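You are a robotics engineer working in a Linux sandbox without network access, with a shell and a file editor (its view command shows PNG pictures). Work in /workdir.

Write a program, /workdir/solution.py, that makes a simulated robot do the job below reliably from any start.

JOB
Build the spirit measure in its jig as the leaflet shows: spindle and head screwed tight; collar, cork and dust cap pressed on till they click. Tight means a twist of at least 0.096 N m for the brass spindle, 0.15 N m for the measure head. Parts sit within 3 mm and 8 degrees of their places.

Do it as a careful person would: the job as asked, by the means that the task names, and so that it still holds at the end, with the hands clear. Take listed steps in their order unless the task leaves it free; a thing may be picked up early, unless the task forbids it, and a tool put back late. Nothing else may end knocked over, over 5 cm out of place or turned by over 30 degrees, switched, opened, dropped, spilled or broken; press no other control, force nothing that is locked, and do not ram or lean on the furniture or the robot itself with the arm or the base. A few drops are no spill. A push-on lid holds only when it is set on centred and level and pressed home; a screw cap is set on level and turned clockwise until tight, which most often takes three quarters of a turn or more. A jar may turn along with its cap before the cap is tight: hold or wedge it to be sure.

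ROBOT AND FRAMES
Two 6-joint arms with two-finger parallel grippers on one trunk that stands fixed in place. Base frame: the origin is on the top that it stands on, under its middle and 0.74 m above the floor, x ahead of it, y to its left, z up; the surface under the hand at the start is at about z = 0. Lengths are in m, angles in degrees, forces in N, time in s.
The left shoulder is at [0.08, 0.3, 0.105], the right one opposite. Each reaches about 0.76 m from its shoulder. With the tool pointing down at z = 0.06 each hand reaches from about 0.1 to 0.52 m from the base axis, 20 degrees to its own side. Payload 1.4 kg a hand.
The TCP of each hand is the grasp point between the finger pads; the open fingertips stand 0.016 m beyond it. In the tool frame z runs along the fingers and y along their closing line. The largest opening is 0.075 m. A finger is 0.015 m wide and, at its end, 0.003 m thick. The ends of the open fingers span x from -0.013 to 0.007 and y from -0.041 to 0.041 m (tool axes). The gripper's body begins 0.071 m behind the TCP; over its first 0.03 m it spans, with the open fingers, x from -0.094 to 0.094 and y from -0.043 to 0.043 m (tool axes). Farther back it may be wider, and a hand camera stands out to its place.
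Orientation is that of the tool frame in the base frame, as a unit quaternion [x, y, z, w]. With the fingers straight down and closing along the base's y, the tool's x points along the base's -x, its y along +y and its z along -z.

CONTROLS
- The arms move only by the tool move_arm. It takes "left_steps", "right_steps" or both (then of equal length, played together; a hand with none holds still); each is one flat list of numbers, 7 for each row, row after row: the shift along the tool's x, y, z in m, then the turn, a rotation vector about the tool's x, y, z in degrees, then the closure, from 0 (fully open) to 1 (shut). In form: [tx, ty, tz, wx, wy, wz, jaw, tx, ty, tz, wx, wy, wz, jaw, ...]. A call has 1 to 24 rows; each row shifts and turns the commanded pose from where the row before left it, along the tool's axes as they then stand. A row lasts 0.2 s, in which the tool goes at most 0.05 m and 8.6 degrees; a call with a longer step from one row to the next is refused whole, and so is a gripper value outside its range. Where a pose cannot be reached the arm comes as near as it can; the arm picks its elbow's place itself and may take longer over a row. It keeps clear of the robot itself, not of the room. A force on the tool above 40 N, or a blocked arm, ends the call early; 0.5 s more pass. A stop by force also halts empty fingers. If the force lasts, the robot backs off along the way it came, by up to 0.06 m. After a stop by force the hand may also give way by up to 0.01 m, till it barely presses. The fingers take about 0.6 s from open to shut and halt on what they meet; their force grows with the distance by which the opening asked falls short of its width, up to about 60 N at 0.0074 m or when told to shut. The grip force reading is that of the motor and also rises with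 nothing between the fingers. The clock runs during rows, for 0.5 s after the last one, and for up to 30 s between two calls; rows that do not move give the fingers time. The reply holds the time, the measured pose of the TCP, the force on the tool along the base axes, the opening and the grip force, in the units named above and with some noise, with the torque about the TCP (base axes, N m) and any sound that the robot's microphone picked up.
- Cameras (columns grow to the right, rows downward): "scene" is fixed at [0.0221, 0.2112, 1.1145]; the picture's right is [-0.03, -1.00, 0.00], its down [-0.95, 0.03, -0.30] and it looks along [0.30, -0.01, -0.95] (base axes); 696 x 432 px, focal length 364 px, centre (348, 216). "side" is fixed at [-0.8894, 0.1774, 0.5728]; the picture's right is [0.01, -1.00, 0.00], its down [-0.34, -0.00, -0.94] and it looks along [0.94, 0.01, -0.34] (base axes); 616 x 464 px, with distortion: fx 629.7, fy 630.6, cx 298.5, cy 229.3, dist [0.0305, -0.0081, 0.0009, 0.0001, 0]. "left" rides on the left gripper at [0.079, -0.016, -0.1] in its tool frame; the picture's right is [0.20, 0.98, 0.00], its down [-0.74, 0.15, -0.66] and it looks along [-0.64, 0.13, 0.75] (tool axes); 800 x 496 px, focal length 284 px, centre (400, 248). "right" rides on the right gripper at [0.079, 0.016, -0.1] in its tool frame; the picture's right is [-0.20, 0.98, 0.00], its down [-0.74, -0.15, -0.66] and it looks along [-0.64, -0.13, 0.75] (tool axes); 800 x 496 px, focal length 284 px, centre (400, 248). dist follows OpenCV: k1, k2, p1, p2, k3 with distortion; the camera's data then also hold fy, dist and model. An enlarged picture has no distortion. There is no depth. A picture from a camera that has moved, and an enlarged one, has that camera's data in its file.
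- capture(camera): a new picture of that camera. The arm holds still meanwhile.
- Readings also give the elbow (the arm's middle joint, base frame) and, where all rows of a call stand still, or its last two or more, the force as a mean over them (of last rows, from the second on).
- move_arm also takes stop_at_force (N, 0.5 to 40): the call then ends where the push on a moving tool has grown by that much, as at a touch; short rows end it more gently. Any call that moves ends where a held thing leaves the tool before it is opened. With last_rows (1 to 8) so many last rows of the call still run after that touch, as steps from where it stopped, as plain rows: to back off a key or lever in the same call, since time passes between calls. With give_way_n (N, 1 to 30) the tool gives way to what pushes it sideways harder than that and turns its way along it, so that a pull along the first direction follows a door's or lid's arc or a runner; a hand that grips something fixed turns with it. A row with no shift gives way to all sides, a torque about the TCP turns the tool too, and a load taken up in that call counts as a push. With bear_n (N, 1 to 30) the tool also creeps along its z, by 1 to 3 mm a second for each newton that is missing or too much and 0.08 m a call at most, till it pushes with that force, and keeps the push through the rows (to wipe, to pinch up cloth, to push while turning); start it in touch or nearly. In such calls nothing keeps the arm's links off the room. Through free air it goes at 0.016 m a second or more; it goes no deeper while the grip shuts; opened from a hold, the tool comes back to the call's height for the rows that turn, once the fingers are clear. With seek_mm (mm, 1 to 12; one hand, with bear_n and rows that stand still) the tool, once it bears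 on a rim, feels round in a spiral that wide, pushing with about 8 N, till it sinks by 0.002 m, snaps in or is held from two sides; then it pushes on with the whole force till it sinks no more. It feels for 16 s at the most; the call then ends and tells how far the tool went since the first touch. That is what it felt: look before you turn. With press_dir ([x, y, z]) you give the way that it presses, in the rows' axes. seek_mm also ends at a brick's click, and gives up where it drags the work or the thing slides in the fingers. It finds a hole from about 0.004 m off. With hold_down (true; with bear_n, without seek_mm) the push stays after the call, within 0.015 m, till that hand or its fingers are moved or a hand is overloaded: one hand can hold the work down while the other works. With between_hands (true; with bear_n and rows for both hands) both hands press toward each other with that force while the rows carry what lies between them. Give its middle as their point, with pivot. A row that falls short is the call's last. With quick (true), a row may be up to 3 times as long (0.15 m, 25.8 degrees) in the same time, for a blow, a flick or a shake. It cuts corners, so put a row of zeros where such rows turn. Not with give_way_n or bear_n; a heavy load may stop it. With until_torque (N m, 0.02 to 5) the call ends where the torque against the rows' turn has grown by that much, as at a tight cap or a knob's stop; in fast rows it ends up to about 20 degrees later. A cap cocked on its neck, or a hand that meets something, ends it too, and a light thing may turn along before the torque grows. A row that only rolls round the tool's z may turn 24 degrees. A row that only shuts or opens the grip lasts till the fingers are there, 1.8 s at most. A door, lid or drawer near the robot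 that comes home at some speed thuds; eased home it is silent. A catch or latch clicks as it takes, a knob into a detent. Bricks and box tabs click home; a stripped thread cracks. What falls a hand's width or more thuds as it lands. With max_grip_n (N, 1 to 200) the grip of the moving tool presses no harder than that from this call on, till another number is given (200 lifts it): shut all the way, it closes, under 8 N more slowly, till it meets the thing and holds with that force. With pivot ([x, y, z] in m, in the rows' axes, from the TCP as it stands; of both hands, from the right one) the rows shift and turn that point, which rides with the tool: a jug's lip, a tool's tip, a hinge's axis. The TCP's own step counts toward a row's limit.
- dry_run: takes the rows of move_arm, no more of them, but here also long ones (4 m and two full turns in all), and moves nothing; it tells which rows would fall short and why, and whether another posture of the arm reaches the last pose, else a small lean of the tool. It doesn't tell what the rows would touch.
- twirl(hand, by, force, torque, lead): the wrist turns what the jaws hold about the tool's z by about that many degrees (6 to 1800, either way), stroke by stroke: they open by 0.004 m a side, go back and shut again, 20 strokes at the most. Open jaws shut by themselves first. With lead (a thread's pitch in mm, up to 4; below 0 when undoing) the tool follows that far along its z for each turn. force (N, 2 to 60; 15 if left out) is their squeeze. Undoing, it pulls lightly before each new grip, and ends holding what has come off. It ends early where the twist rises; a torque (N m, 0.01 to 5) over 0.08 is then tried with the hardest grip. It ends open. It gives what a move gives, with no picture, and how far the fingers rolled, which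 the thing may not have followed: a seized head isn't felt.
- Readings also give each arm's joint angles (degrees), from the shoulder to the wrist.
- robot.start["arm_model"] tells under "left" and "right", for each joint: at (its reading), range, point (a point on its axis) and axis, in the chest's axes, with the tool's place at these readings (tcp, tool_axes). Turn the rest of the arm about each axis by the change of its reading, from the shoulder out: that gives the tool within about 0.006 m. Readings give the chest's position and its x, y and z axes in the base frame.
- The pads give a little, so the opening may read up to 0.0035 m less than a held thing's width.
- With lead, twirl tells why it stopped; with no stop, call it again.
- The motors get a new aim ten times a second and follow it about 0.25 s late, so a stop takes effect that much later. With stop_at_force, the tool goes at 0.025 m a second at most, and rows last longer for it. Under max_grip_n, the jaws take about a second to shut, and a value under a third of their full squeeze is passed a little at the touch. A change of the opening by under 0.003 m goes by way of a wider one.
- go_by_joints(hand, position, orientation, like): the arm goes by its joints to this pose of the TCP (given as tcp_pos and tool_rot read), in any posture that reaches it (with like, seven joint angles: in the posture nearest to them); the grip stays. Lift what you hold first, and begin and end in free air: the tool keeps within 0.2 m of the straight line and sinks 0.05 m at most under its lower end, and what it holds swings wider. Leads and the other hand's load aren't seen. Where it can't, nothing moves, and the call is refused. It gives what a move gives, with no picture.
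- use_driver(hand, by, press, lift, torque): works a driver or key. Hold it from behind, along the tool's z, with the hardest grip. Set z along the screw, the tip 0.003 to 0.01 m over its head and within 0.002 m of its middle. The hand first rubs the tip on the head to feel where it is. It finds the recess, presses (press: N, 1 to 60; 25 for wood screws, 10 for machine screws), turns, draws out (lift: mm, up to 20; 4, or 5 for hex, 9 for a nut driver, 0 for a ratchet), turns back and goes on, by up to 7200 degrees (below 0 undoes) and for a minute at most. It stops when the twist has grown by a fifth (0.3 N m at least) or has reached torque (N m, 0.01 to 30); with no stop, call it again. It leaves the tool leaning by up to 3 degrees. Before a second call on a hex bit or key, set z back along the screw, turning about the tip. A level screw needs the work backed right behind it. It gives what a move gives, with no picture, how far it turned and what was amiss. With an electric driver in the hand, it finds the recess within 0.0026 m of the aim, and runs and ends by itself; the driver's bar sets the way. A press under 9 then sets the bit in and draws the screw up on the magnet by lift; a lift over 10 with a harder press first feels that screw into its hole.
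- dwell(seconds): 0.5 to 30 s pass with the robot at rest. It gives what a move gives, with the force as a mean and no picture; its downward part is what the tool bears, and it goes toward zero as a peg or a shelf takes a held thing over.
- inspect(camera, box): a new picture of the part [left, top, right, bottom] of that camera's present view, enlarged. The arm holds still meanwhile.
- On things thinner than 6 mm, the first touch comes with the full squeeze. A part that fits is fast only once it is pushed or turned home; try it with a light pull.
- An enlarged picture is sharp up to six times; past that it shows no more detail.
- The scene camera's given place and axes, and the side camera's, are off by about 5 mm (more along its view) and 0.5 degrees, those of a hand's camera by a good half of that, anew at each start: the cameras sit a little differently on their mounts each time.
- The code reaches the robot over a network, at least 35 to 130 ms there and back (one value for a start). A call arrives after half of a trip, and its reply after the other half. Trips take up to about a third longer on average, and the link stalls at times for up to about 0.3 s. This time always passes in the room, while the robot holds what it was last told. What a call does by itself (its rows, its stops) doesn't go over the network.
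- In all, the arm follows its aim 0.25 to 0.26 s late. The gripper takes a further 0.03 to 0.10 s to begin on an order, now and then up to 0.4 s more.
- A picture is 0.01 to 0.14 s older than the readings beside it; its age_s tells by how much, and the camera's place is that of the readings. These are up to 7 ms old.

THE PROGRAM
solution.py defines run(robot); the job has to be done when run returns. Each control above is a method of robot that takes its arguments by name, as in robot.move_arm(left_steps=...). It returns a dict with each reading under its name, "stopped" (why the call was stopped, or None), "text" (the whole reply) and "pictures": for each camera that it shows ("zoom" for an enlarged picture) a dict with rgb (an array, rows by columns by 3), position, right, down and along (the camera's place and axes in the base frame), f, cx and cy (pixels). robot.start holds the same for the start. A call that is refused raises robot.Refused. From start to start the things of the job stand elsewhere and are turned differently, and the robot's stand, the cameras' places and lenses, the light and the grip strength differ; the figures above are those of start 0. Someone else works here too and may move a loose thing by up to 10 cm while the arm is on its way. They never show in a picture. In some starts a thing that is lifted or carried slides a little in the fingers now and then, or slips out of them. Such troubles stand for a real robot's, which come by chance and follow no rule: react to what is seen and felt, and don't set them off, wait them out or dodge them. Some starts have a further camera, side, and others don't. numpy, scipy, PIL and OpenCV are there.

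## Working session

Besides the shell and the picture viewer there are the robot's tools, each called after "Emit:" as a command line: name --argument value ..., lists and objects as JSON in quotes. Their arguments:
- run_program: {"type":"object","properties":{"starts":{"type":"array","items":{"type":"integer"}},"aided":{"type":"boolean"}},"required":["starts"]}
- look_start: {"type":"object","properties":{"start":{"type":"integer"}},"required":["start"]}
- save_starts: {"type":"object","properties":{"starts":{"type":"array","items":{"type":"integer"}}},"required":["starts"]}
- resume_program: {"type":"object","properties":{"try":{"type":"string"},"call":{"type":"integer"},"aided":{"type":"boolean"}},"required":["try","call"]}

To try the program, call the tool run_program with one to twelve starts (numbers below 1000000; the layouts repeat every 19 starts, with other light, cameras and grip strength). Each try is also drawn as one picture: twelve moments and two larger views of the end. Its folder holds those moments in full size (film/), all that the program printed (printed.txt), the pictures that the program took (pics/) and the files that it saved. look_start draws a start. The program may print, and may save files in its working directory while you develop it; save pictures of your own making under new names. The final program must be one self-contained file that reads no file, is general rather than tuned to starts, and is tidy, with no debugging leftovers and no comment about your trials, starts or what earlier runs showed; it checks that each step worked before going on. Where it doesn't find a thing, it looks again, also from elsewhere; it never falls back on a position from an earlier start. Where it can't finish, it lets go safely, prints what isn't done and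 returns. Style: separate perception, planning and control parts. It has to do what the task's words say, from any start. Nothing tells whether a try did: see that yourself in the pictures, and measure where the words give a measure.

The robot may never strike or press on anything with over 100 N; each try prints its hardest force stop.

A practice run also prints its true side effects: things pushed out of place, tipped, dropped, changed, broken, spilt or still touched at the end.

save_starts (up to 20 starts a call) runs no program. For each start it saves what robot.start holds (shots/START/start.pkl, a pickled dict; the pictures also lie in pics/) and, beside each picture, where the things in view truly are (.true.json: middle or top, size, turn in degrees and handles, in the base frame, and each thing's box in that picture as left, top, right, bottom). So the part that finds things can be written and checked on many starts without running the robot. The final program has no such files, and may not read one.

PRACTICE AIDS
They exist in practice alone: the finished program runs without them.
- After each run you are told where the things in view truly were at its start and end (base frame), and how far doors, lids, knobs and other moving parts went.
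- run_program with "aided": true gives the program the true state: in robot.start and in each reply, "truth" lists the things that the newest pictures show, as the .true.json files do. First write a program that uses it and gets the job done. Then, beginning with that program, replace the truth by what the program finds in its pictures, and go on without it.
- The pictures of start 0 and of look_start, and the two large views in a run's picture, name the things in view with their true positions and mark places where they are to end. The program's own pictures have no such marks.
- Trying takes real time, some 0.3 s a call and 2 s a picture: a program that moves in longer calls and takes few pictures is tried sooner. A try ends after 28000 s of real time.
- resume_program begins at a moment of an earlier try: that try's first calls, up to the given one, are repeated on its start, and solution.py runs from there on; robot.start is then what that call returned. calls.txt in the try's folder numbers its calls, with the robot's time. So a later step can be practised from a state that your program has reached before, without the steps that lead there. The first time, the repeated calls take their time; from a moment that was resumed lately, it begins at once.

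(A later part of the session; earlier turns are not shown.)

View /workdir/tmp/scenes0.png

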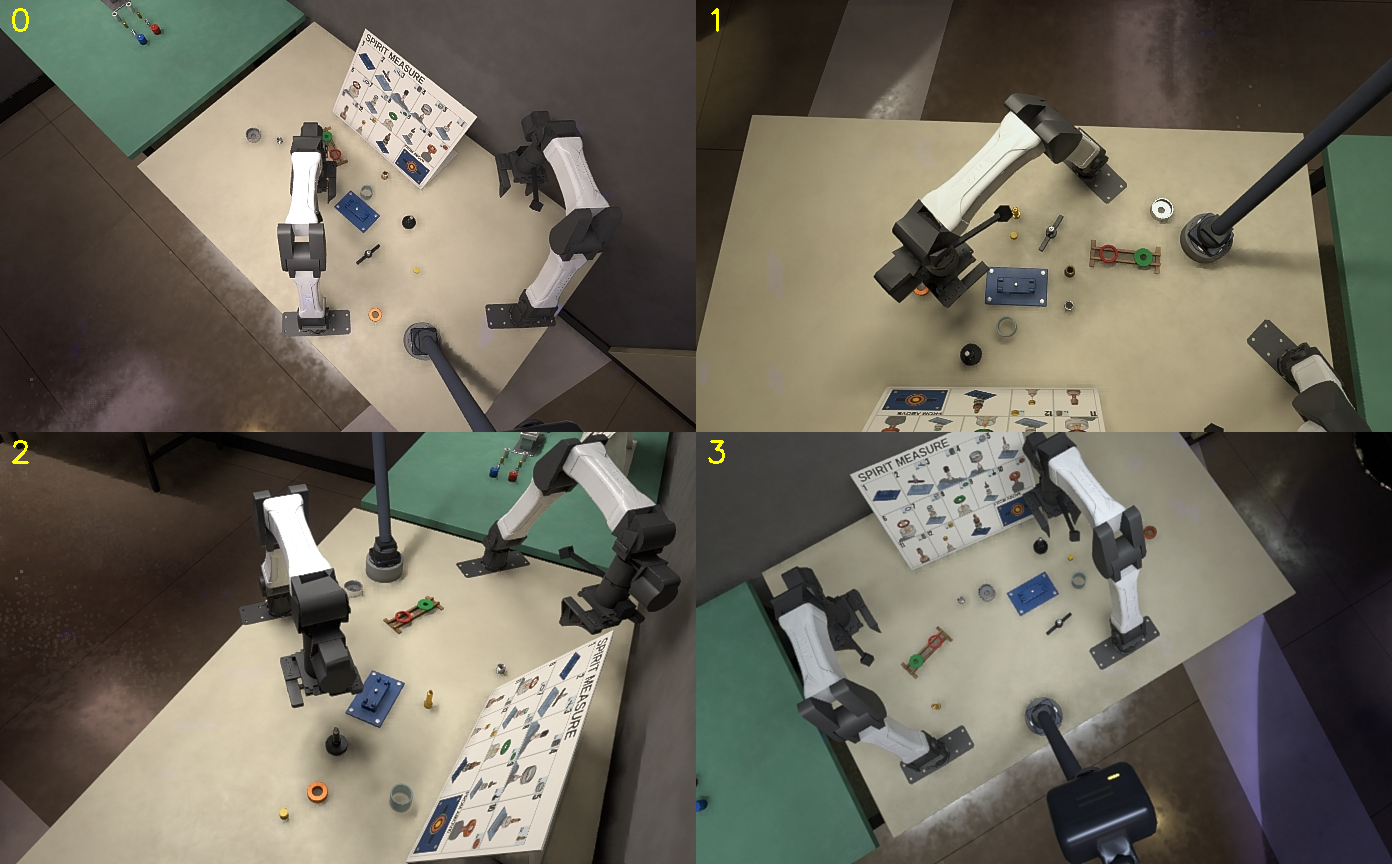

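View /workdir/tmp/scenes1.png

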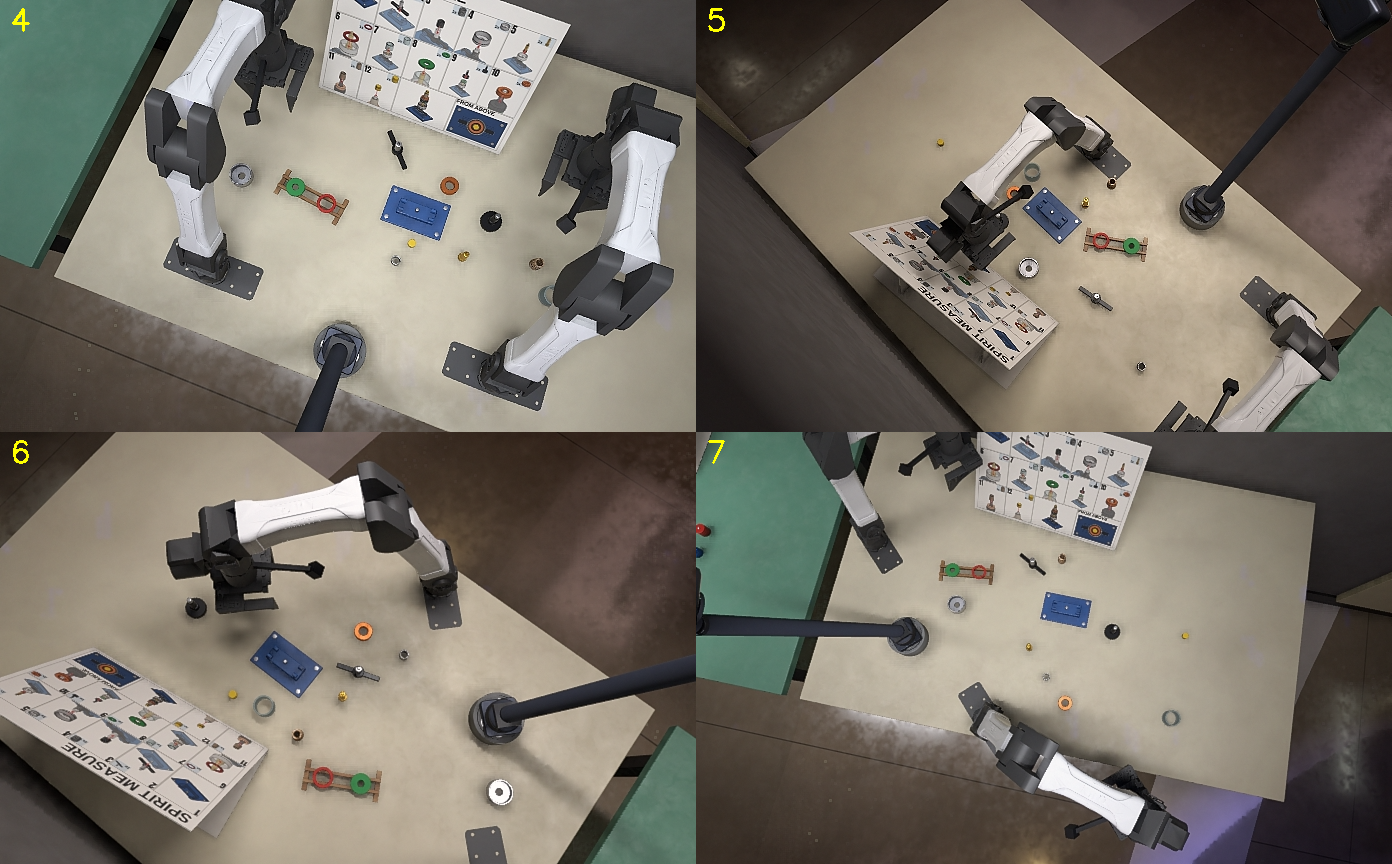

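View /workdir/tmp/scenes2.png

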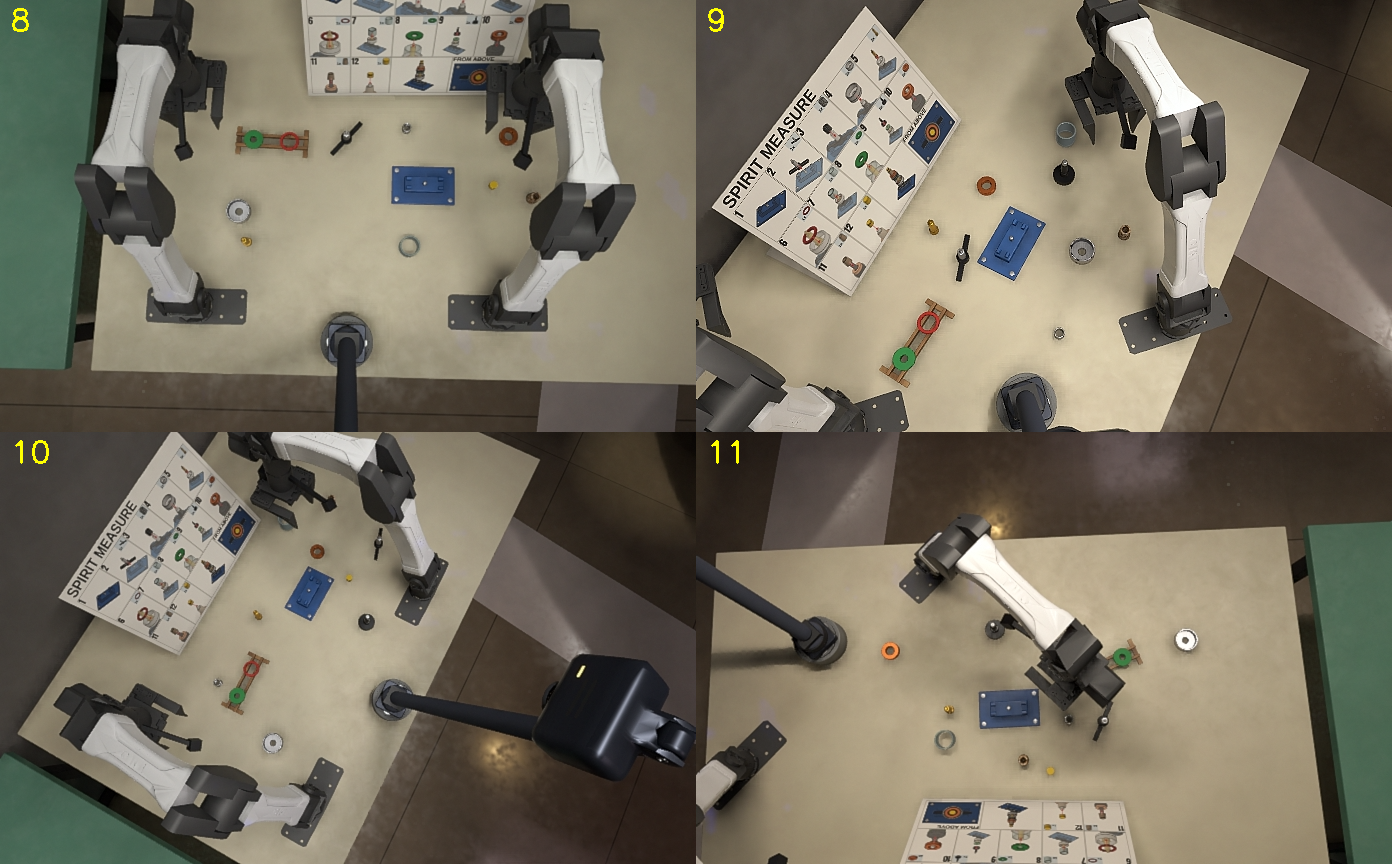

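View /workdir/tmp/scenes3.png

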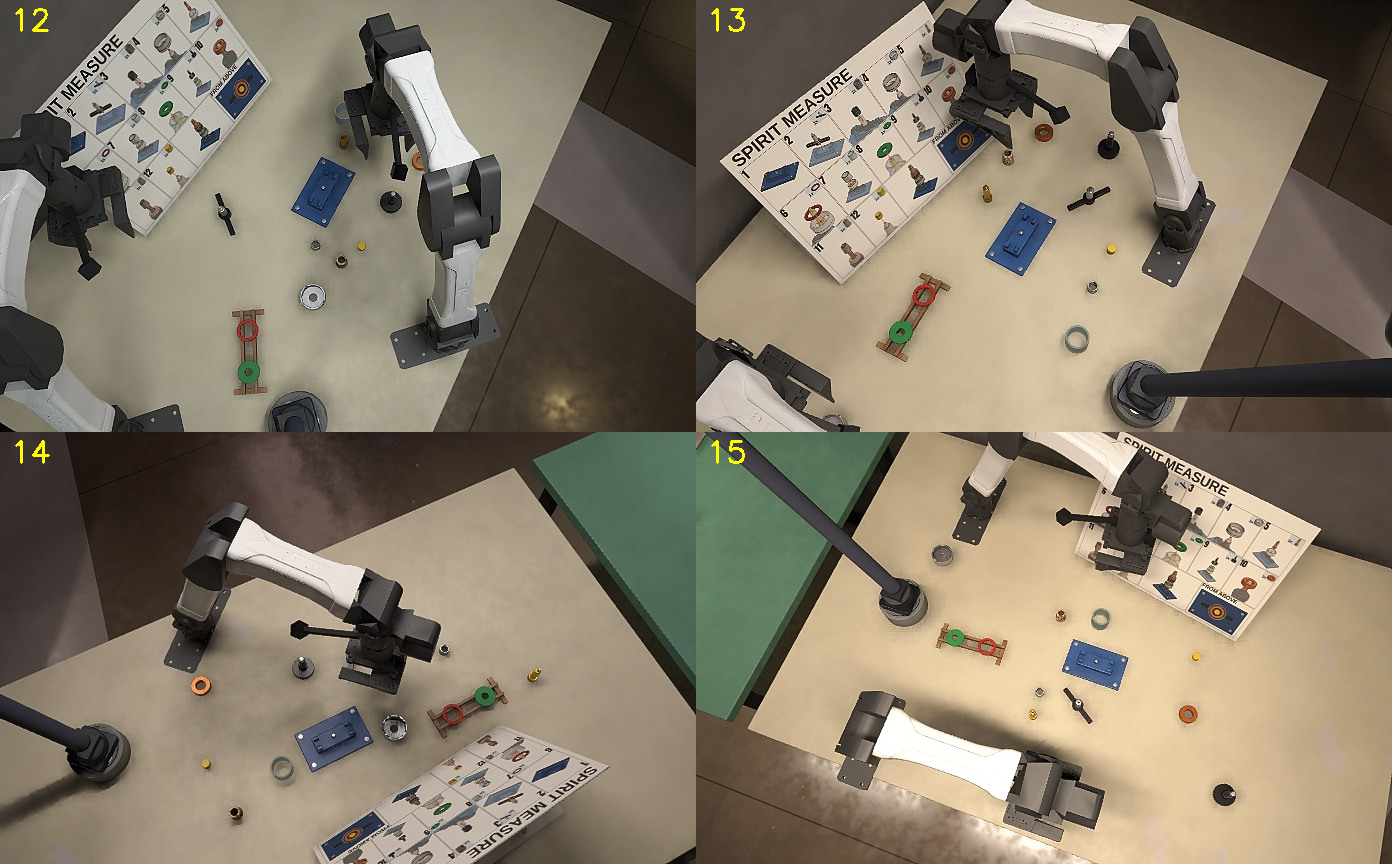

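View /workdir/tmp/scenes4.png

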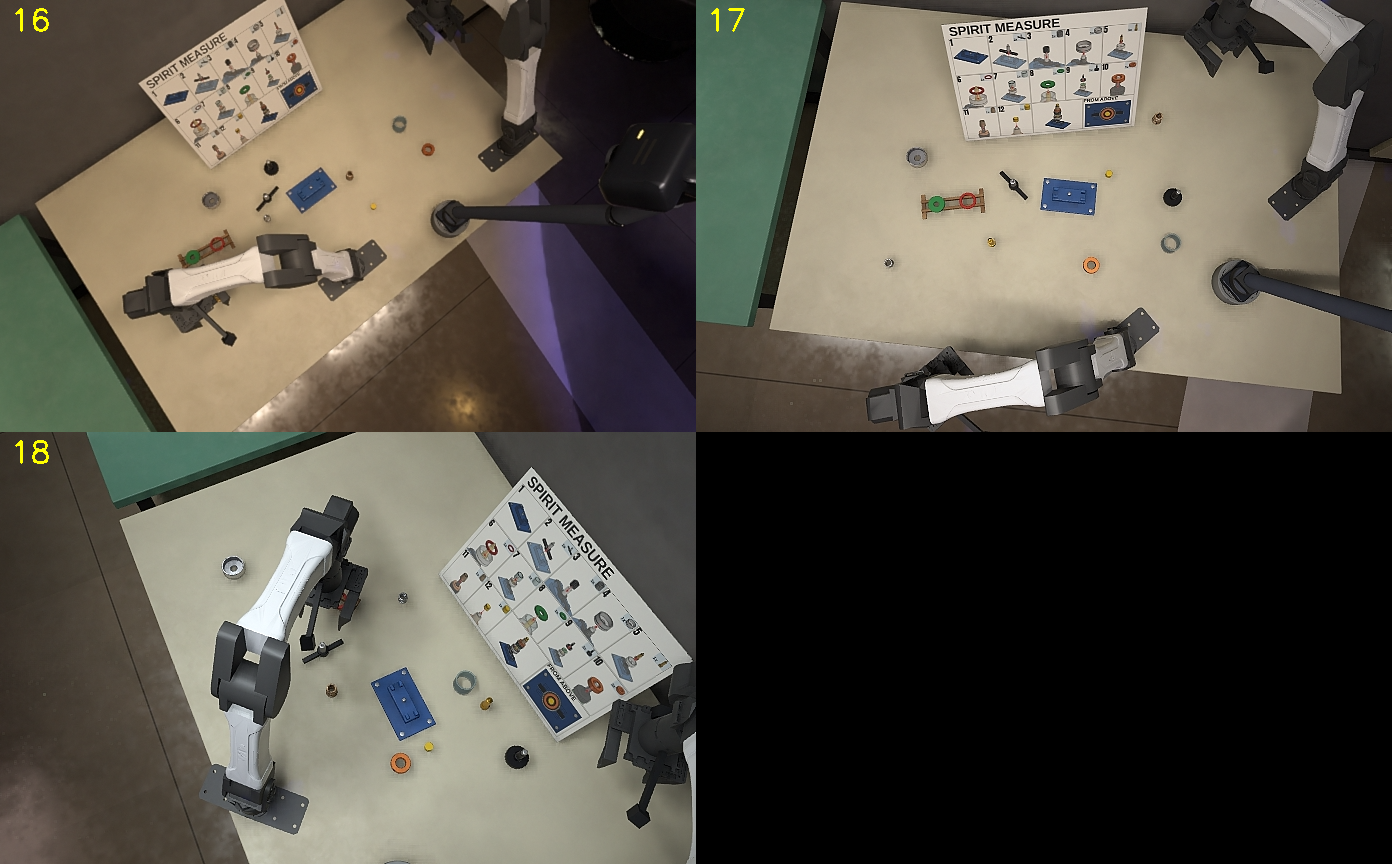

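```bash
cd /workdir; cat > solution.py <<'EOF'
import numpy as np, cv2, pickle
def run(robot):
    s=robot.start
    print([k for k in s])
    print([m for m in dir(robot) if not m.startswith('_')])
    for t in s['truth']: print(t)
    out=[]
    tr=s['truth']
    def z(cam,box):
        r=robot.inspect(camera=cam,box=[int(b) for b in box])
        p=r['pictures']['zoom']
        print(cam,box,p['rgb'].shape,{k:v for k,v in p.items() if k!='rgb'})
        return r
    r=z('scene',[240,5,460,145])
    print(r['text'])
    for box in ([245,20,355,90],[345,10,455,80],[255,65,365,140],[345,60,455,135]):
        z('scene',box)
    z('scene',[335,170,410,222])
    z('scene',[215,180,300,225])
EOF
```

```text
(no output)
```

Emit:
run_program --starts '[17]' --aided true

```text
start 17: the program ran to its end; ended at 1 s after 7 calls; force stops 0; side effects: none; picture: runs/002_start17/film.png
truly, at the start (base frame, m): push bar middle [0.504, 0.253, 0.025], turned 5.0 degrees; return spring middle [0.537, 0.595, 0.009], turned 19.0 degrees; chrome housing middle [0.705, 0.394, 0.011], turned -172.0 degrees; red seal middle [0.54, 0.363, 0.015], turned -122.0 degrees; sight tube middle [0.161, 0.055, 0.017], turned -173.0 degrees; green seal middle [0.58, 0.426, 0.015], turned -122.0 degrees; brass spindle middle [0.425, 0.38, 0.027], turned -93.0 degrees; measure head middle [0.241, -0.026, 0.031], turned -57.0 degrees; copper collar middle [0.238, 0.231, 0.006], turned 10.0 degrees; tapered cork middle [0.415, -0.13, 0.014], turned 18.0 degrees; dust cap middle [0.382, 0.056, 0.007], turned 31.0 degrees; leaflet middle [0.632, 0.048, 0.133], turned -123.0 degrees; seal rest middle [0.56, 0.394, 0.006], turned -122.0 degrees
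truly, at the end (base frame, m): push bar middle [0.504, 0.253, 0.025], turned 5.0 degrees; return spring middle [0.537, 0.595, 0.009], turned 19.0 degrees; chrome housing middle [0.705, 0.394, 0.011], turned -172.0 degrees; red seal middle [0.54, 0.363, 0.015], turned -122.0 degrees; sight tube middle [0.161, 0.055, 0.017], turned -173.0 degrees; green seal middle [0.58, 0.426, 0.015], turned -122.0 degrees; brass spindle middle [0.425, 0.38, 0.027], turned -93.0 degrees; measure head middle [0.241, -0.026, 0.031], turned -57.0 degrees; copper collar middle [0.238, 0.231, 0.006], turned 10.0 degrees; tapered cork middle [0.415, -0.13, 0.014], turned 18.0 degrees; dust cap middle [0.382, 0.056, 0.007], turned 31.0 degrees; leaflet middle [0.632, 0.048, 0.133], turned -123.0 degrees; seal rest middle [0.56, 0.394, 0.006], turned -122.0 degrees
', 'centre': [0.415, -0.13, 0.014], 'size': [0.024, 0.024, 0.028], 'yaw': 18.0, 'tilt': 0, 'foot_top_z': [0.0, 0.028]}
{'name': 'dust cap', 'centre': [0.382, 0.056, 0.007], 'size': [0.016, 0.016, 0.014], 'yaw': 31.0, 'tilt': 0, 'foot_top_z': [0.0, 0.014]}
{'name': 'leaflet', 'centre': [0.632, 0.048, 0.133], 'size': [0.42, 0.193, 0.265], 'yaw': -123.0, 'tilt': 0, 'foot_top_z': [0.0, 0.265]}
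{'name': 'seal rest', 'centre': [0.56, 0.394, 0.006], 'size': [0.15, 0.06, 0.012], 'yaw': -122.0, 'tilt': 0, 'foot_top_z': [0.0, 0.012]}
scene [240, 5, 460, 145] (432, 696, 3) {'position': array([0.2051, 0.3999, 1.1526]), 'right': array([-0.6238, -0.7816,  0.    ]), 'down': array([-0.7652,  0.6108, -0.2037]), 'along': array([ 0.1592, -0.1271, -0.979 ]), 'f': 1534.5, 'cx': 341.8, 'cy': 651.1, 'age_s': 0.105}
3.09 times; it has an f, cx and cy of its own
scene [245, 20, 355, 90] (432, 696, 3) {'position': array([0.2051, 0.3999, 1.1526]), 'right': array([-0.6238, -0.7816,  0.    ]), 'down': array([-0.7652,  0.6108, -0.2037]), 'along': array([ 0.1592, -0.1271, -0.979 ]), 'f': 3068.9, 'cx': 644.2, 'cy': 1209.6, 'age_s': 0.055}
scene [345, 10, 455, 80] (432, 696, 3) {'position': array([0.2051, 0.3999, 1.1526]), 'right': array([-0.6238, -0.7816,  0.    ]), 'down': array([-0.7652,  0.6108, -0.2037]), 'along': array([ 0.1592, -0.1271, -0.979 ]), 'f': 3068.9, 'cx': 27.1, 'cy': 1271.3, 'age_s': 0.072}
scene [255, 65, 365, 140] (432, 696, 3) {'position': array([0.2051, 0.3999, 1.1526]), 'right': array([-0.6238, -0.7816,  0.    ]), 'down': array([-0.7652,  0.6108, -0.2037]), 'along': array([ 0.1592, -0.1271, -0.979 ]), 'f': 2864.3, 'cx': 566.9, 'cy': 869.8, 'age_s': 0.099}
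scene [345, 60, 455, 135] (432, 696, 3) {'position': array([0.2051, 0.3999, 1.1526]), 'right': array([-0.6238, -0.7816,  0.    ]), 'down': array([-0.7652,  0.6108, -0.2037]), 'along': array([ 0.1592, -0.1271, -0.979 ]), 'f': 2864.3, 'cx': 48.5, 'cy': 898.6, 'age_s': 0.05}
scene [335, 170, 410, 222] (432, 696, 3) {'position': array([0.2051, 0.3999, 1.1526]), 'right': array([-0.6238, -0.7816,  0.    ]), 'down': array([-0.7652,  0.6108, -0.2037]), 'along': array([ 0.1592, -0.1271, -0.979 ]), 'f': 4131.3, 'cx': 144.5, 'cy': 382.2, 'age_s': 0.087}
scene [215, 180, 300, 225] (432, 696, 3) {'position': array([0.2051, 0.3999, 1.1526]), 'right': array([-0.6238, -0.7816,  0.    ]), 'down': array([-0.7652,  0.6108, -0.2037]), 'along': array([ 0.1592, -0.1271, -0.979 ]), 'f': 4071.9, 'cx': 1089.0, 'cy': 326.5, 'age_s': 0.104}
```

```bash
cd /workdir; ls -R runs/002_start17; head -c 2500 runs/002_start17/printed.txt; cat runs/002_start17/calls.txt
```

```text
runs/002_start17:
calls.txt
film
film.png
pics
printed.txt
solution.py

runs/002_start17/film:
00_0s.png
01_0s.png
02_0s.png
03_0s.png
04_0s.png
05_0s.png
06_1s.png
07_1s.png
08_1s.png
09_1s.png
10_1s.png
11_1s.png

runs/002_start17/pics:
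000_left.json
000_left.png
000_right.json
000_right.png
000_scene.json
000_scene.png
000_side.json
000_side.png
001_zoom.json
001_zoom.png
002_zoom.json
002_zoom.png
003_zoom.json
003_zoom.png
004_zoom.json
004_zoom.png
005_zoom.json
005_zoom.png
006_zoom.json
006_zoom.png
007_zoom.json
007_zoom.png
['stopped', 'text', 'time_s', 'left_tcp_pos', 'left_tool_rot', 'left_wrist_force', 'left_wrist_torque', 'left_gripper_width', 'left_finger_force', 'left_joint angles', 'left_elbow', 'right_tcp_pos', 'right_tool_rot', 'right_wrist_force', 'right_wrist_torque', 'right_gripper_width', 'right_finger_force', 'right_joint angles', 'right_elbow', 'chest position', 'chest axes', 'truth', 'pictures', 'arm_model']
['Refused', 'start']
{'name': 'push bar', 'centre': [0.504, 0.253, 0.025], 'size': [0.092, 0.024, 0.049], 'yaw': 5.0, 'tilt': 0, 'foot_top_z': [0.0, 0.049]}
{'name': 'return spring', 'centre': [0.537, 0.595, 0.009], 'size': [0.019, 0.019, 0.018], 'yaw': 19.0, 'tilt': 0, 'foot_top_z': [0.0, 0.018]}
{'name': 'chrome housing', 'centre': [0.705, 0.394, 0.011], 'size': [0.048, 0.048, 0.021], 'yaw': -172.0, 'tilt': 0, 'foot_top_z': [0.0, 0.021]}
{'name': 'red seal', 'centre': [0.54, 0.363, 0.015], 'size': [0.04, 0.04, 0.005], 'yaw': -122.0, 'tilt': 0, 'foot_top_z': [0.012, 0.017]}
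{'name': 'sight tube', 'centre': [0.161, 0.055, 0.017], 'size': [0.04, 0.04, 0.034], 'yaw': -173.0, 'tilt': 0, 'foot_top_z': [0.0, 0.034]}
{'name': 'green seal', 'centre': [0.58, 0.426, 0.015], 'size': [0.04, 0.04, 0.005], 'yaw': -122.0, 'tilt': 0, 'foot_top_z': [0.012, 0.017]}
{'name': 'brass spindle', 'centre': [0.425, 0.38, 0.027], 'size': [0.018, 0.018, 0.053], 'yaw': -93.0, 'tilt': 0, 'foot_top_z': [0.0, 0.053]}
{'name': 'measure head', 'centre': [0.241, -0.026, 0.031], 'size': [0.044, 0.044, 0.062], 'yaw': -57.0, 'tilt': 0, 'foot_top_z': [0.0, 0.062]}
{'name': 'copper collar', 'centre': [0.238, 0.231, 0.006], 'size': [0.038, 0.038, 0.012], 'yaw': 10.0, 'tilt': 0, 'foot_top_z': [0.0, 0.012]}
{'name': 'tapered cork', 'centre': [0.415, -0.13, 0.014], 'size': [0.024, 0.024, 0.028], 'yaw': 18.0, 'tilt': 0, 'foot_top_z': [0.0, 0.028]}
{'name': 'dust cap', 'centre': [0.382, 0.056, 0.007], 'size': [0.016, 0.016, 0.014], 'yaw': 31.0, 'tilt': 0, 'foot_top_z': [0.0, 0.014]}
{'name': 'leaflet', 'centre': [0.632, 0.048, 0.133], 'size': [0.42, 0.193, 0.265], 'yaw': -123.0, 'tilt': 0, 'foot_top_z': [0.0, 0.265]}
{'name': 'seal rest', 'centre': [0.56, 0.394, 0.006], 'size': [0.15, 0.06, 0.012], 'yaw': -122.0, 'tilt': 0, 'foot_top_z': [0.0, 0.012]}
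scene [240, 5, 460, 145] (432, 696, 3) {'position': array([0.2051, 0.3999, 1.1526]), 'right': array([-0.6238, -0.7816,  0.    ]), 'down': array([-0.7652,  0.6108, -0.2037]), 'along': array([ 0.1592, -0.1271, -0.979 ]), 'f': 1534.5, 'cx': 341.8, 'cy': 61 0.1 s inspect
2 0.3 s inspect
3 0.4 s inspect
4 0.6 s inspect
5 0.7 s inspect
6 0.9 s inspect
7 1.1 s inspect
```

```bash
cd /workdir; cat > tmp/grid.py <<'EOF'
#!/usr/bin/env python3
# usage: grid.py out cols scale files...
import sys, cv2, numpy as np, os
out, cols, sc = sys.argv[1], int(sys.argv[2]), float(sys.argv[3])
ims=[]
for f in sys.argv[4:]:
    im=cv2.imread(f)
    im=cv2.resize(im,None,fx=sc,fy=sc,interpolation=cv2.INTER_AREA if sc<1 else cv2.INTER_CUBIC)
    cv2.putText(im,os.path.basename(f)[:-4],(4,14),0,0.45,(0,255,255),1)
    ims.append(im)
H=max(i.shape[0] for i in ims); W=max(i.shape[1] for i in ims)
rows=(len(ims)+cols-1)//cols
g=np.zeros((rows*H,cols*W,3),np.uint8)
for k,i in enumerate(ims): g[k//cols*H:k//cols*H+i.shape[0],k%cols*W:k%cols*W+i.shape[1]]=i
cv2.imwrite(out,g)
EOF
chmod +x tmp/grid.py; tmp/grid.py tmp/a.png 2 1.2 runs/002_start17/pics/00{2,3,4,5}_zoom.png; tmp/grid.py tmp/b.png 2 1 runs/002_start17/pics/00{6,7}_zoom.png
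```

```text
(no output)
```

View /workdir/tmp/a.png

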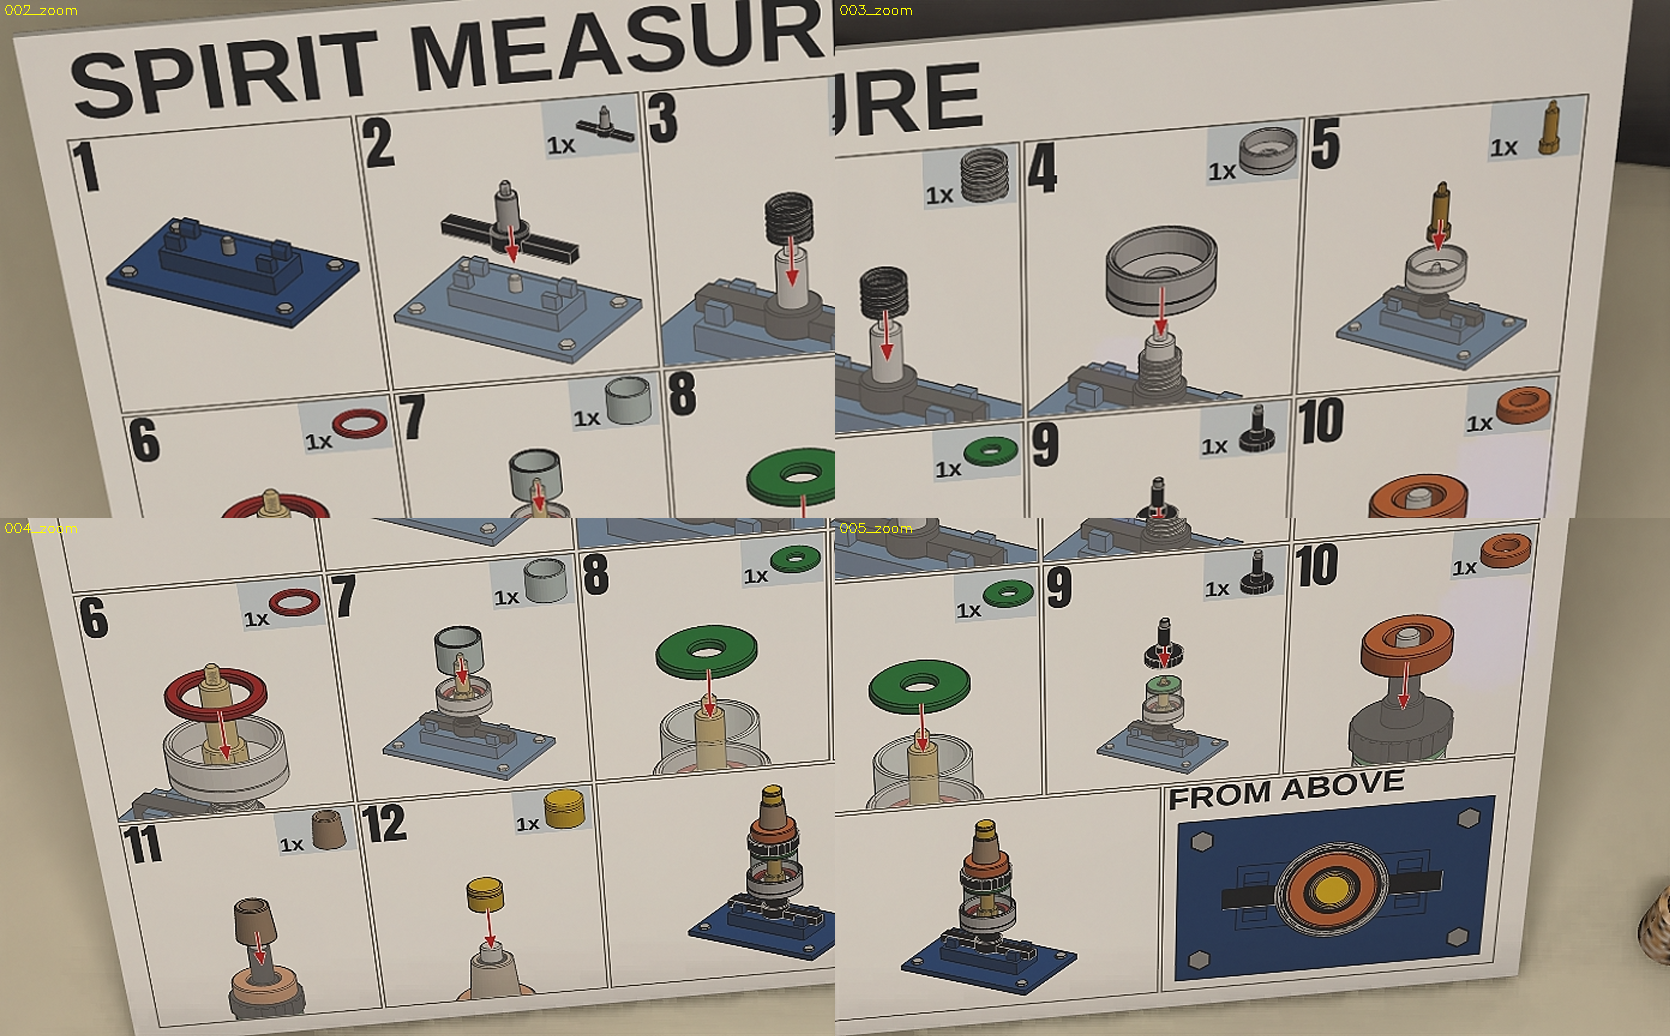

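View /workdir/tmp/b.png

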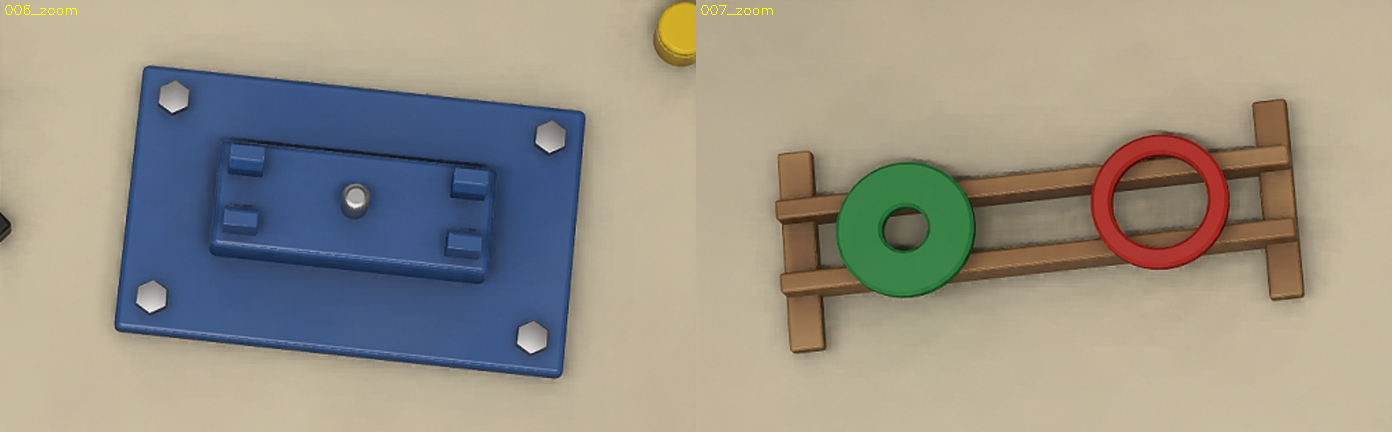

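View /workdir/runs/002_start17/film.png

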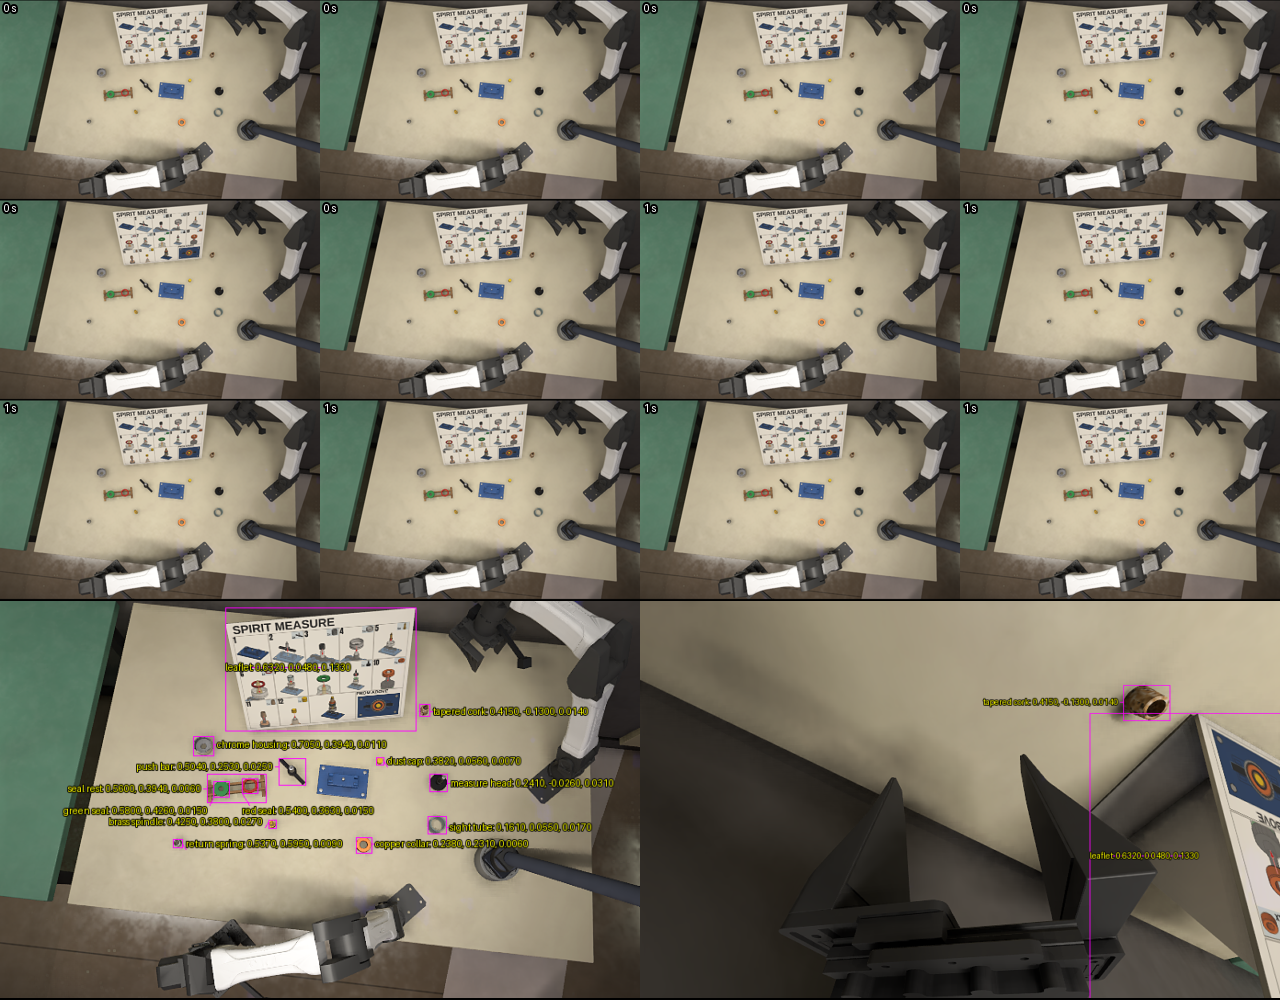

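```bash
cd /workdir; cat > tmp/lay.py <<'EOF'
import pickle, numpy as np, cv2, json, glob
np.set_printoptions(precision=4,suppress=True,linewidth=200)
L={}
for s in range(19):
    d=pickle.load(open(f'shots/{s}/start.pkl','rb'))
    p=d['pictures']['scene']
    th={}
    for f in glob.glob(f'shots/{s}/pics/*.true.json'):
        for t in json.load(open(f))['things']: th[t['name']]=t
    hsv=cv2.cvtColor(p['rgb'],cv2.COLOR_RGB2HSV)
    m=((hsv[...,0]>98)&(hsv[...,0]<120)&(hsv[...,1]>90)).astype(np.uint8)
    m=cv2.morphologyEx(m,cv2.MORPH_CLOSE,np.ones((3,3)))
    n,lab,st,c=cv2.connectedComponentsWithStats(m)
    best=None
    for i in range(1,n):
        if st[i,4]<300: continue
        v,u=np.nonzero(lab==i)
        r=p['along']+np.outer((u-p['cx'])/p['f'],p['right'])+np.outer((v-p['cy'])/p['f'],p['down'])
        P=p['position']+r*((0.005-p['position'][2])/r[:,2])[:,None]
        R=cv2.minAreaRect((P[:,:2]*1000).astype(np.float32))
        e=abs(max(R[1])-130)+abs(min(R[1])-80)
        if best is None or e<best[0]: best=(e,R)
    R=best[1]; j=np.array(R[0])/1000; yaw=R[2] if R[1][0]>R[1][1] else R[2]+90
    A={'L':np.array([.06,.3]),'R':np.array([.06,-.3])}
    print(s,'jig',j,'%.0f'%yaw,'size %.0f %.0f'%(max(R[1]),min(R[1])),'dL %.2f dR %.2f'%tuple(np.linalg.norm(j-A[k]) for k in 'LR'), 'leaflet',th['leaflet']['centre'][:2],th['leaflet']['yaw'], 'n',len(th))
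    print('     ',' '.join('%s %.2f/%.2f'%(n.split()[0][:3]+n.split()[-1][:3],*[np.linalg.norm(np.array(th[n]['centre'][:2])-A[k]) for k in 'LR']) for n in ['push bar','return spring','chrome housing','brass spindle','red seal','sight tube','green seal','measure head','copper collar','tapered cork','dust cap'] if n in th))
    L[s]=dict(jig=j,yaw=yaw,things=th)
pickle.dump(L,open('tmp/layouts.pkl','wb'))
EOF
python3 tmp/lay.py
```

```text
0 jig [0.3938 0.1727] 45 size 124 76 dL 0.36 dR 0.58 leaflet [0.684, 0.025] -138.0 n 13
      pusbar 0.26/0.48 retspr 0.61/0.94 chrhou 0.66/1.02 braspi 0.43/0.70 redsea 0.54/0.76 sigtub 0.43/0.59 gresea 0.61/0.83 meahea 0.42/0.42 copcol 0.17/0.43 tapcor 0.51/0.59 duscap 0.34/0.33
1 jig [ 0.6666 -0.1735] 137 size 113 32 dL 0.77 dR 0.62 leaflet [0.6, -0.015] -43.0 n 13
      pusbar 0.56/0.18 retspr 0.47/0.32 chrhou 0.41/0.19 braspi 0.65/0.20 redsea 0.43/0.21 sigtub 0.59/0.40 gresea 0.37/0.25 meahea 0.65/0.49 copcol 0.78/0.45 tapcor 0.49/0.25 duscap 0.63/0.24
2 jig [ 0.3934 -0.1688] 135 size 128 76 dL 0.58 dR 0.36 leaflet [0.668, -0.014] -48.0 n 13
      pusbar 0.65/0.27 retspr 0.39/0.55 chrhou 0.41/0.19 braspi 0.54/0.45 redsea 0.35/0.31 sigtub 0.76/0.58 gresea 0.28/0.36 meahea 0.72/0.43 copcol 0.82/0.51 tapcor 0.55/0.26 duscap 0.89/0.54
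3 jig [ 0.3193 -0.1638] 90 size 126 76 dL 0.53 dR 0.29 leaflet [0.629, -0.102] -96.0 n 13
      pusbar 0.49/0.19 retspr 0.43/0.48 chrhou 0.47/0.42 braspi 0.13/0.55 redsea 0.31/0.53 sigtub 0.62/0.22 gresea 0.26/0.58 meahea 0.65/0.37 copcol 0.87/0.34 tapcor 0.85/0.46 duscap 0.67/0.29
4 jig [ 0.316  -0.0518] 90 size 128 79 dL 0.44 dR 0.36 leaflet [0.6, 0.031] -92.0 n 13
      pusbar 0.46/0.50 retspr 0.37/0.29 chrhou 0.20/0.65 braspi 0.51/0.24 redsea 0.27/0.48 sigtub 0.68/0.19 gresea 0.24/0.55 meahea 0.58/0.31 copcol 0.52/0.39 tapcor 0.66/0.24 duscap 0.41/0.30
5 jig [ 0.2574 -0.2344] 89 size 101 77 dL 0.57 dR 0.21 leaflet [0.558, -0.25] -84.0 n 13
      pusbar 0.43/0.39 retspr 0.35/0.55 chrhou 0.60/0.36 braspi 0.53/0.16 redsea 0.45/0.25 sigtub 0.68/0.17 gresea 0.38/0.27 meahea 0.70/0.31 copcol 0.69/0.24 tapcor 0.50/0.11 duscap 0.93/0.39
6 jig [ 0.412  -0.1786] 135 size 126 76 dL 0.59 dR 0.37 leaflet [0.676, -0.049] -37.0 n 13
      pusbar 0.47/0.26 retspr 0.46/0.18 chrhou 0.17/0.44 braspi 0.45/0.32 redsea 0.37/0.47 sigtub 0.55/0.45 gresea 0.30/0.45 meahea 0.80/0.51 copcol 0.54/0.19 tapcor 0.46/0.43 duscap 0.61/0.49
7 jig [ 0.3991 -0.1558] 135 size 127 77 dL 0.57 dR 0.37 leaflet [0.553, 0.125] -51.0 n 13
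      pusbar 0.45/0.45 retspr 0.62/0.19 chrhou 0.31/0.32 braspi 0.54/0.22 redsea 0.31/0.40 sigtub 0.95/0.48 gresea 0.24/0.42 meahea 0.72/0.41 copcol 0.70/0.21 tapcor 0.53/0.49 duscap 0.91/0.58
8 jig [ 0.3088 -0.1381] 90 size 125 75 dL 0.50 dR 0.30 leaflet [0.604, -0.114] -88.0 n 13
      pusbar 0.46/0.47 retspr 0.56/0.42 chrhou 0.21/0.56 braspi 0.16/0.52 redsea 0.38/0.55 sigtub 0.44/0.22 gresea 0.35/0.61 meahea 0.78/0.23 copcol 0.72/0.36 tapcor 0.71/0.24 duscap 0.65/0.26
9 jig [ 0.2832 -0.0544] 136 size 128 79 dL 0.42 dR 0.33 leaflet [0.5, 0.176] -44.0 n 13
      pusbar 0.35/0.41 retspr 0.39/0.21 chrhou 0.51/0.21 braspi 0.38/0.48 redsea 0.22/0.45 sigtub 0.68/0.42 gresea 0.14/0.49 meahea 0.60/0.35 copcol 0.50/0.44 tapcor 0.60/0.19 duscap 0.72/0.28
10 jig [ 0.324  -0.1566] 91 size 124 75 dL 0.53 dR 0.30 leaflet [0.625, -0.06] -89.0 n 13
      pusbar 0.68/0.17 retspr 0.37/0.58 chrhou 0.17/0.55 braspi 0.48/0.43 redsea 0.35/0.49 sigtub 0.72/0.40 gresea 0.31/0.55 meahea 0.46/0.17 copcol 0.63/0.29 tapcor 0.78/0.34 duscap 0.56/0.19
11 jig [0.3975 0.1599] 45 size 119 62 dL 0.37 dR 0.57 leaflet [0.613, -0.026] -139.0 n 13
      pusbar 0.51/0.77 retspr 0.45/0.70 chrhou 0.58/0.99 braspi 0.33/0.45 redsea 0.42/0.77 sigtub 0.39/0.43 gresea 0.46/0.84 meahea 0.20/0.61 copcol 0.22/0.39 tapcor 0.48/0.60 duscap 0.52/0.65
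12 jig [ 0.4118 -0.1661] 135 size 130 79 dL 0.58 dR 0.38 leaflet [0.621, 0.088] -52.0 n 13
      pusbar 0.44/0.49 retspr 0.48/0.30 chrhou 0.41/0.26 braspi 0.68/0.43 redsea 0.28/0.37 sigtub 0.74/0.49 gresea 0.24/0.37 meahea 0.65/0.28 copcol 0.76/0.35 tapcor 0.49/0.24 duscap 0.54/0.23
13 jig [ 0.3195 -0.1431] 90 size 128 79 dL 0.51 dR 0.30 leaflet [0.603, -0.136] -101.0 n 13
      pusbar 0.61/0.18 retspr 0.44/0.20 chrhou 0.35/0.68 braspi 0.60/0.37 redsea 0.43/0.48 sigtub 0.34/0.28 gresea 0.39/0.53 meahea 0.73/0.23 copcol 0.75/0.34 tapcor 0.69/0.36 duscap 0.52/0.13
14 jig [0.3973 0.1758] 40 size 103 57 dL 0.36 dR 0.58 leaflet [0.635, 0.069] -129.0 n 13
      pusbar 0.32/0.71 retspr 0.50/0.86 chrhou 0.45/0.68 braspi 0.68/0.97 redsea 0.54/0.79 sigtub 0.35/0.47 gresea 0.59/0.87 meahea 0.24/0.63 copcol 0.13/0.49 tapcor 0.39/0.35 duscap 0.29/0.37
15 jig [0.4391 0.0161] 0 size 127 76 dL 0.47 dR 0.49 leaflet [0.542, 0.308] -12.0 n 13
      pusbar 0.54/0.44 retspr 0.49/0.37 chrhou 0.16/0.45 braspi 0.53/0.34 redsea 0.36/0.31 sigtub 0.41/0.55 gresea 0.35/0.28 meahea 0.85/0.73 copcol 0.69/0.67 tapcor 0.35/0.49 duscap 0.62/0.72Traceback (most recent call last):
  File "/workdir/tmp/lay.py", line 25, in <module>
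    print(s,'jig',j,'%.0f'%yaw,'size %.0f %.0f'%(max(R[1]),min(R[1])),'dL %.2f dR %.2f'%tuple(np.linalg.norm(j-A[k]) for k in 'LR'), 'leaflet',th['leaflet']['centre'][:2],th['leaflet']['yaw'], 'n',len(th))
                                                                                                                                               ~~^^^^^^^^^^^
KeyError: 'leaflet'
```

Emit:
save_starts --starts '[19,20,21,22,23,24,25,26,27,28,29,30,31,32,33,34,35,36,37]'

```text
shots/19: start.pkl, pics/000_scene.true.json, pics/000_right.true.json, pics/000_left.true.json, pics/000_side.true.json
shots/20: start.pkl, pics/000_scene.true.json, pics/000_right.true.json, pics/000_left.true.json, pics/000_side.true.json
shots/21: start.pkl, pics/000_scene.true.json, pics/000_right.true.json, pics/000_left.true.json, pics/000_side.true.json
shots/22: start.pkl, pics/000_scene.true.json, pics/000_right.true.json, pics/000_left.true.json, pics/000_side.true.json
shots/23: start.pkl, pics/000_scene.true.json, pics/000_right.true.json, pics/000_left.true.json, pics/000_side.true.json
shots/24: start.pkl, pics/000_scene.true.json, pics/000_right.true.json, pics/000_left.true.json, pics/000_side.true.json
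shots/25: start.pkl, pics/000_scene.true.json, pics/000_right.true.json, pics/000_left.true.json, pics/000_side.true.json
shots/26: start.pkl, pics/000_scene.true.json, pics/000_right.true.json, pics/000_left.true.json, pics/000_side.true.json
shots/27: start.pkl, pics/000_scene.true.json, pics/000_right.true.json, pics/000_left.true.json, pics/000_side.true.json
shots/28: start.pkl, pics/000_scene.true.json, pics/000_right.true.json, pics/000_left.true.json, pics/000_side.true.json
shots/29: start.pkl, pics/000_scene.true.json, pics/000_right.true.json, pics/000_left.true.json, pics/000_side.true.json
shots/30: start.pkl, pics/000_scene.true.json, pics/000_right.true.json, pics/000_left.true.json, pics/000_side.true.json
shots/31: start.pkl, pics/000_scene.true.json, pics/000_right.true.json, pics/000_left.true.json, pics/000_side.true.json
shots/32: start.pkl, pics/000_scene.true.json, pics/000_right.true.json, pics/000_left.true.json, pics/000_side.true.json
shots/33: start.pkl, pics/000_scene.true.json, pics/000_right.true.json, pics/000_left.true.json, pics/000_side.true.json
shots/34: start.pkl, pics/000_scene.true.json, pics/000_right.true.json, pics/000_left.true.json, pics/000_side.true.json
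shots/35: start.pkl, pics/000_scene.true.json, pics/000_right.true.json, pics/000_left.true.json, pics/000_side.true.json
shots/36: start.pkl, pics/000_scene.true.json, pics/000_right.true.json, pics/000_left.true.json, pics/000_side.true.json
shots/37: start.pkl, pics/000_scene.true.json, pics/000_right.true.json, pics/000_left.true.json, pics/000_side.true.json
```

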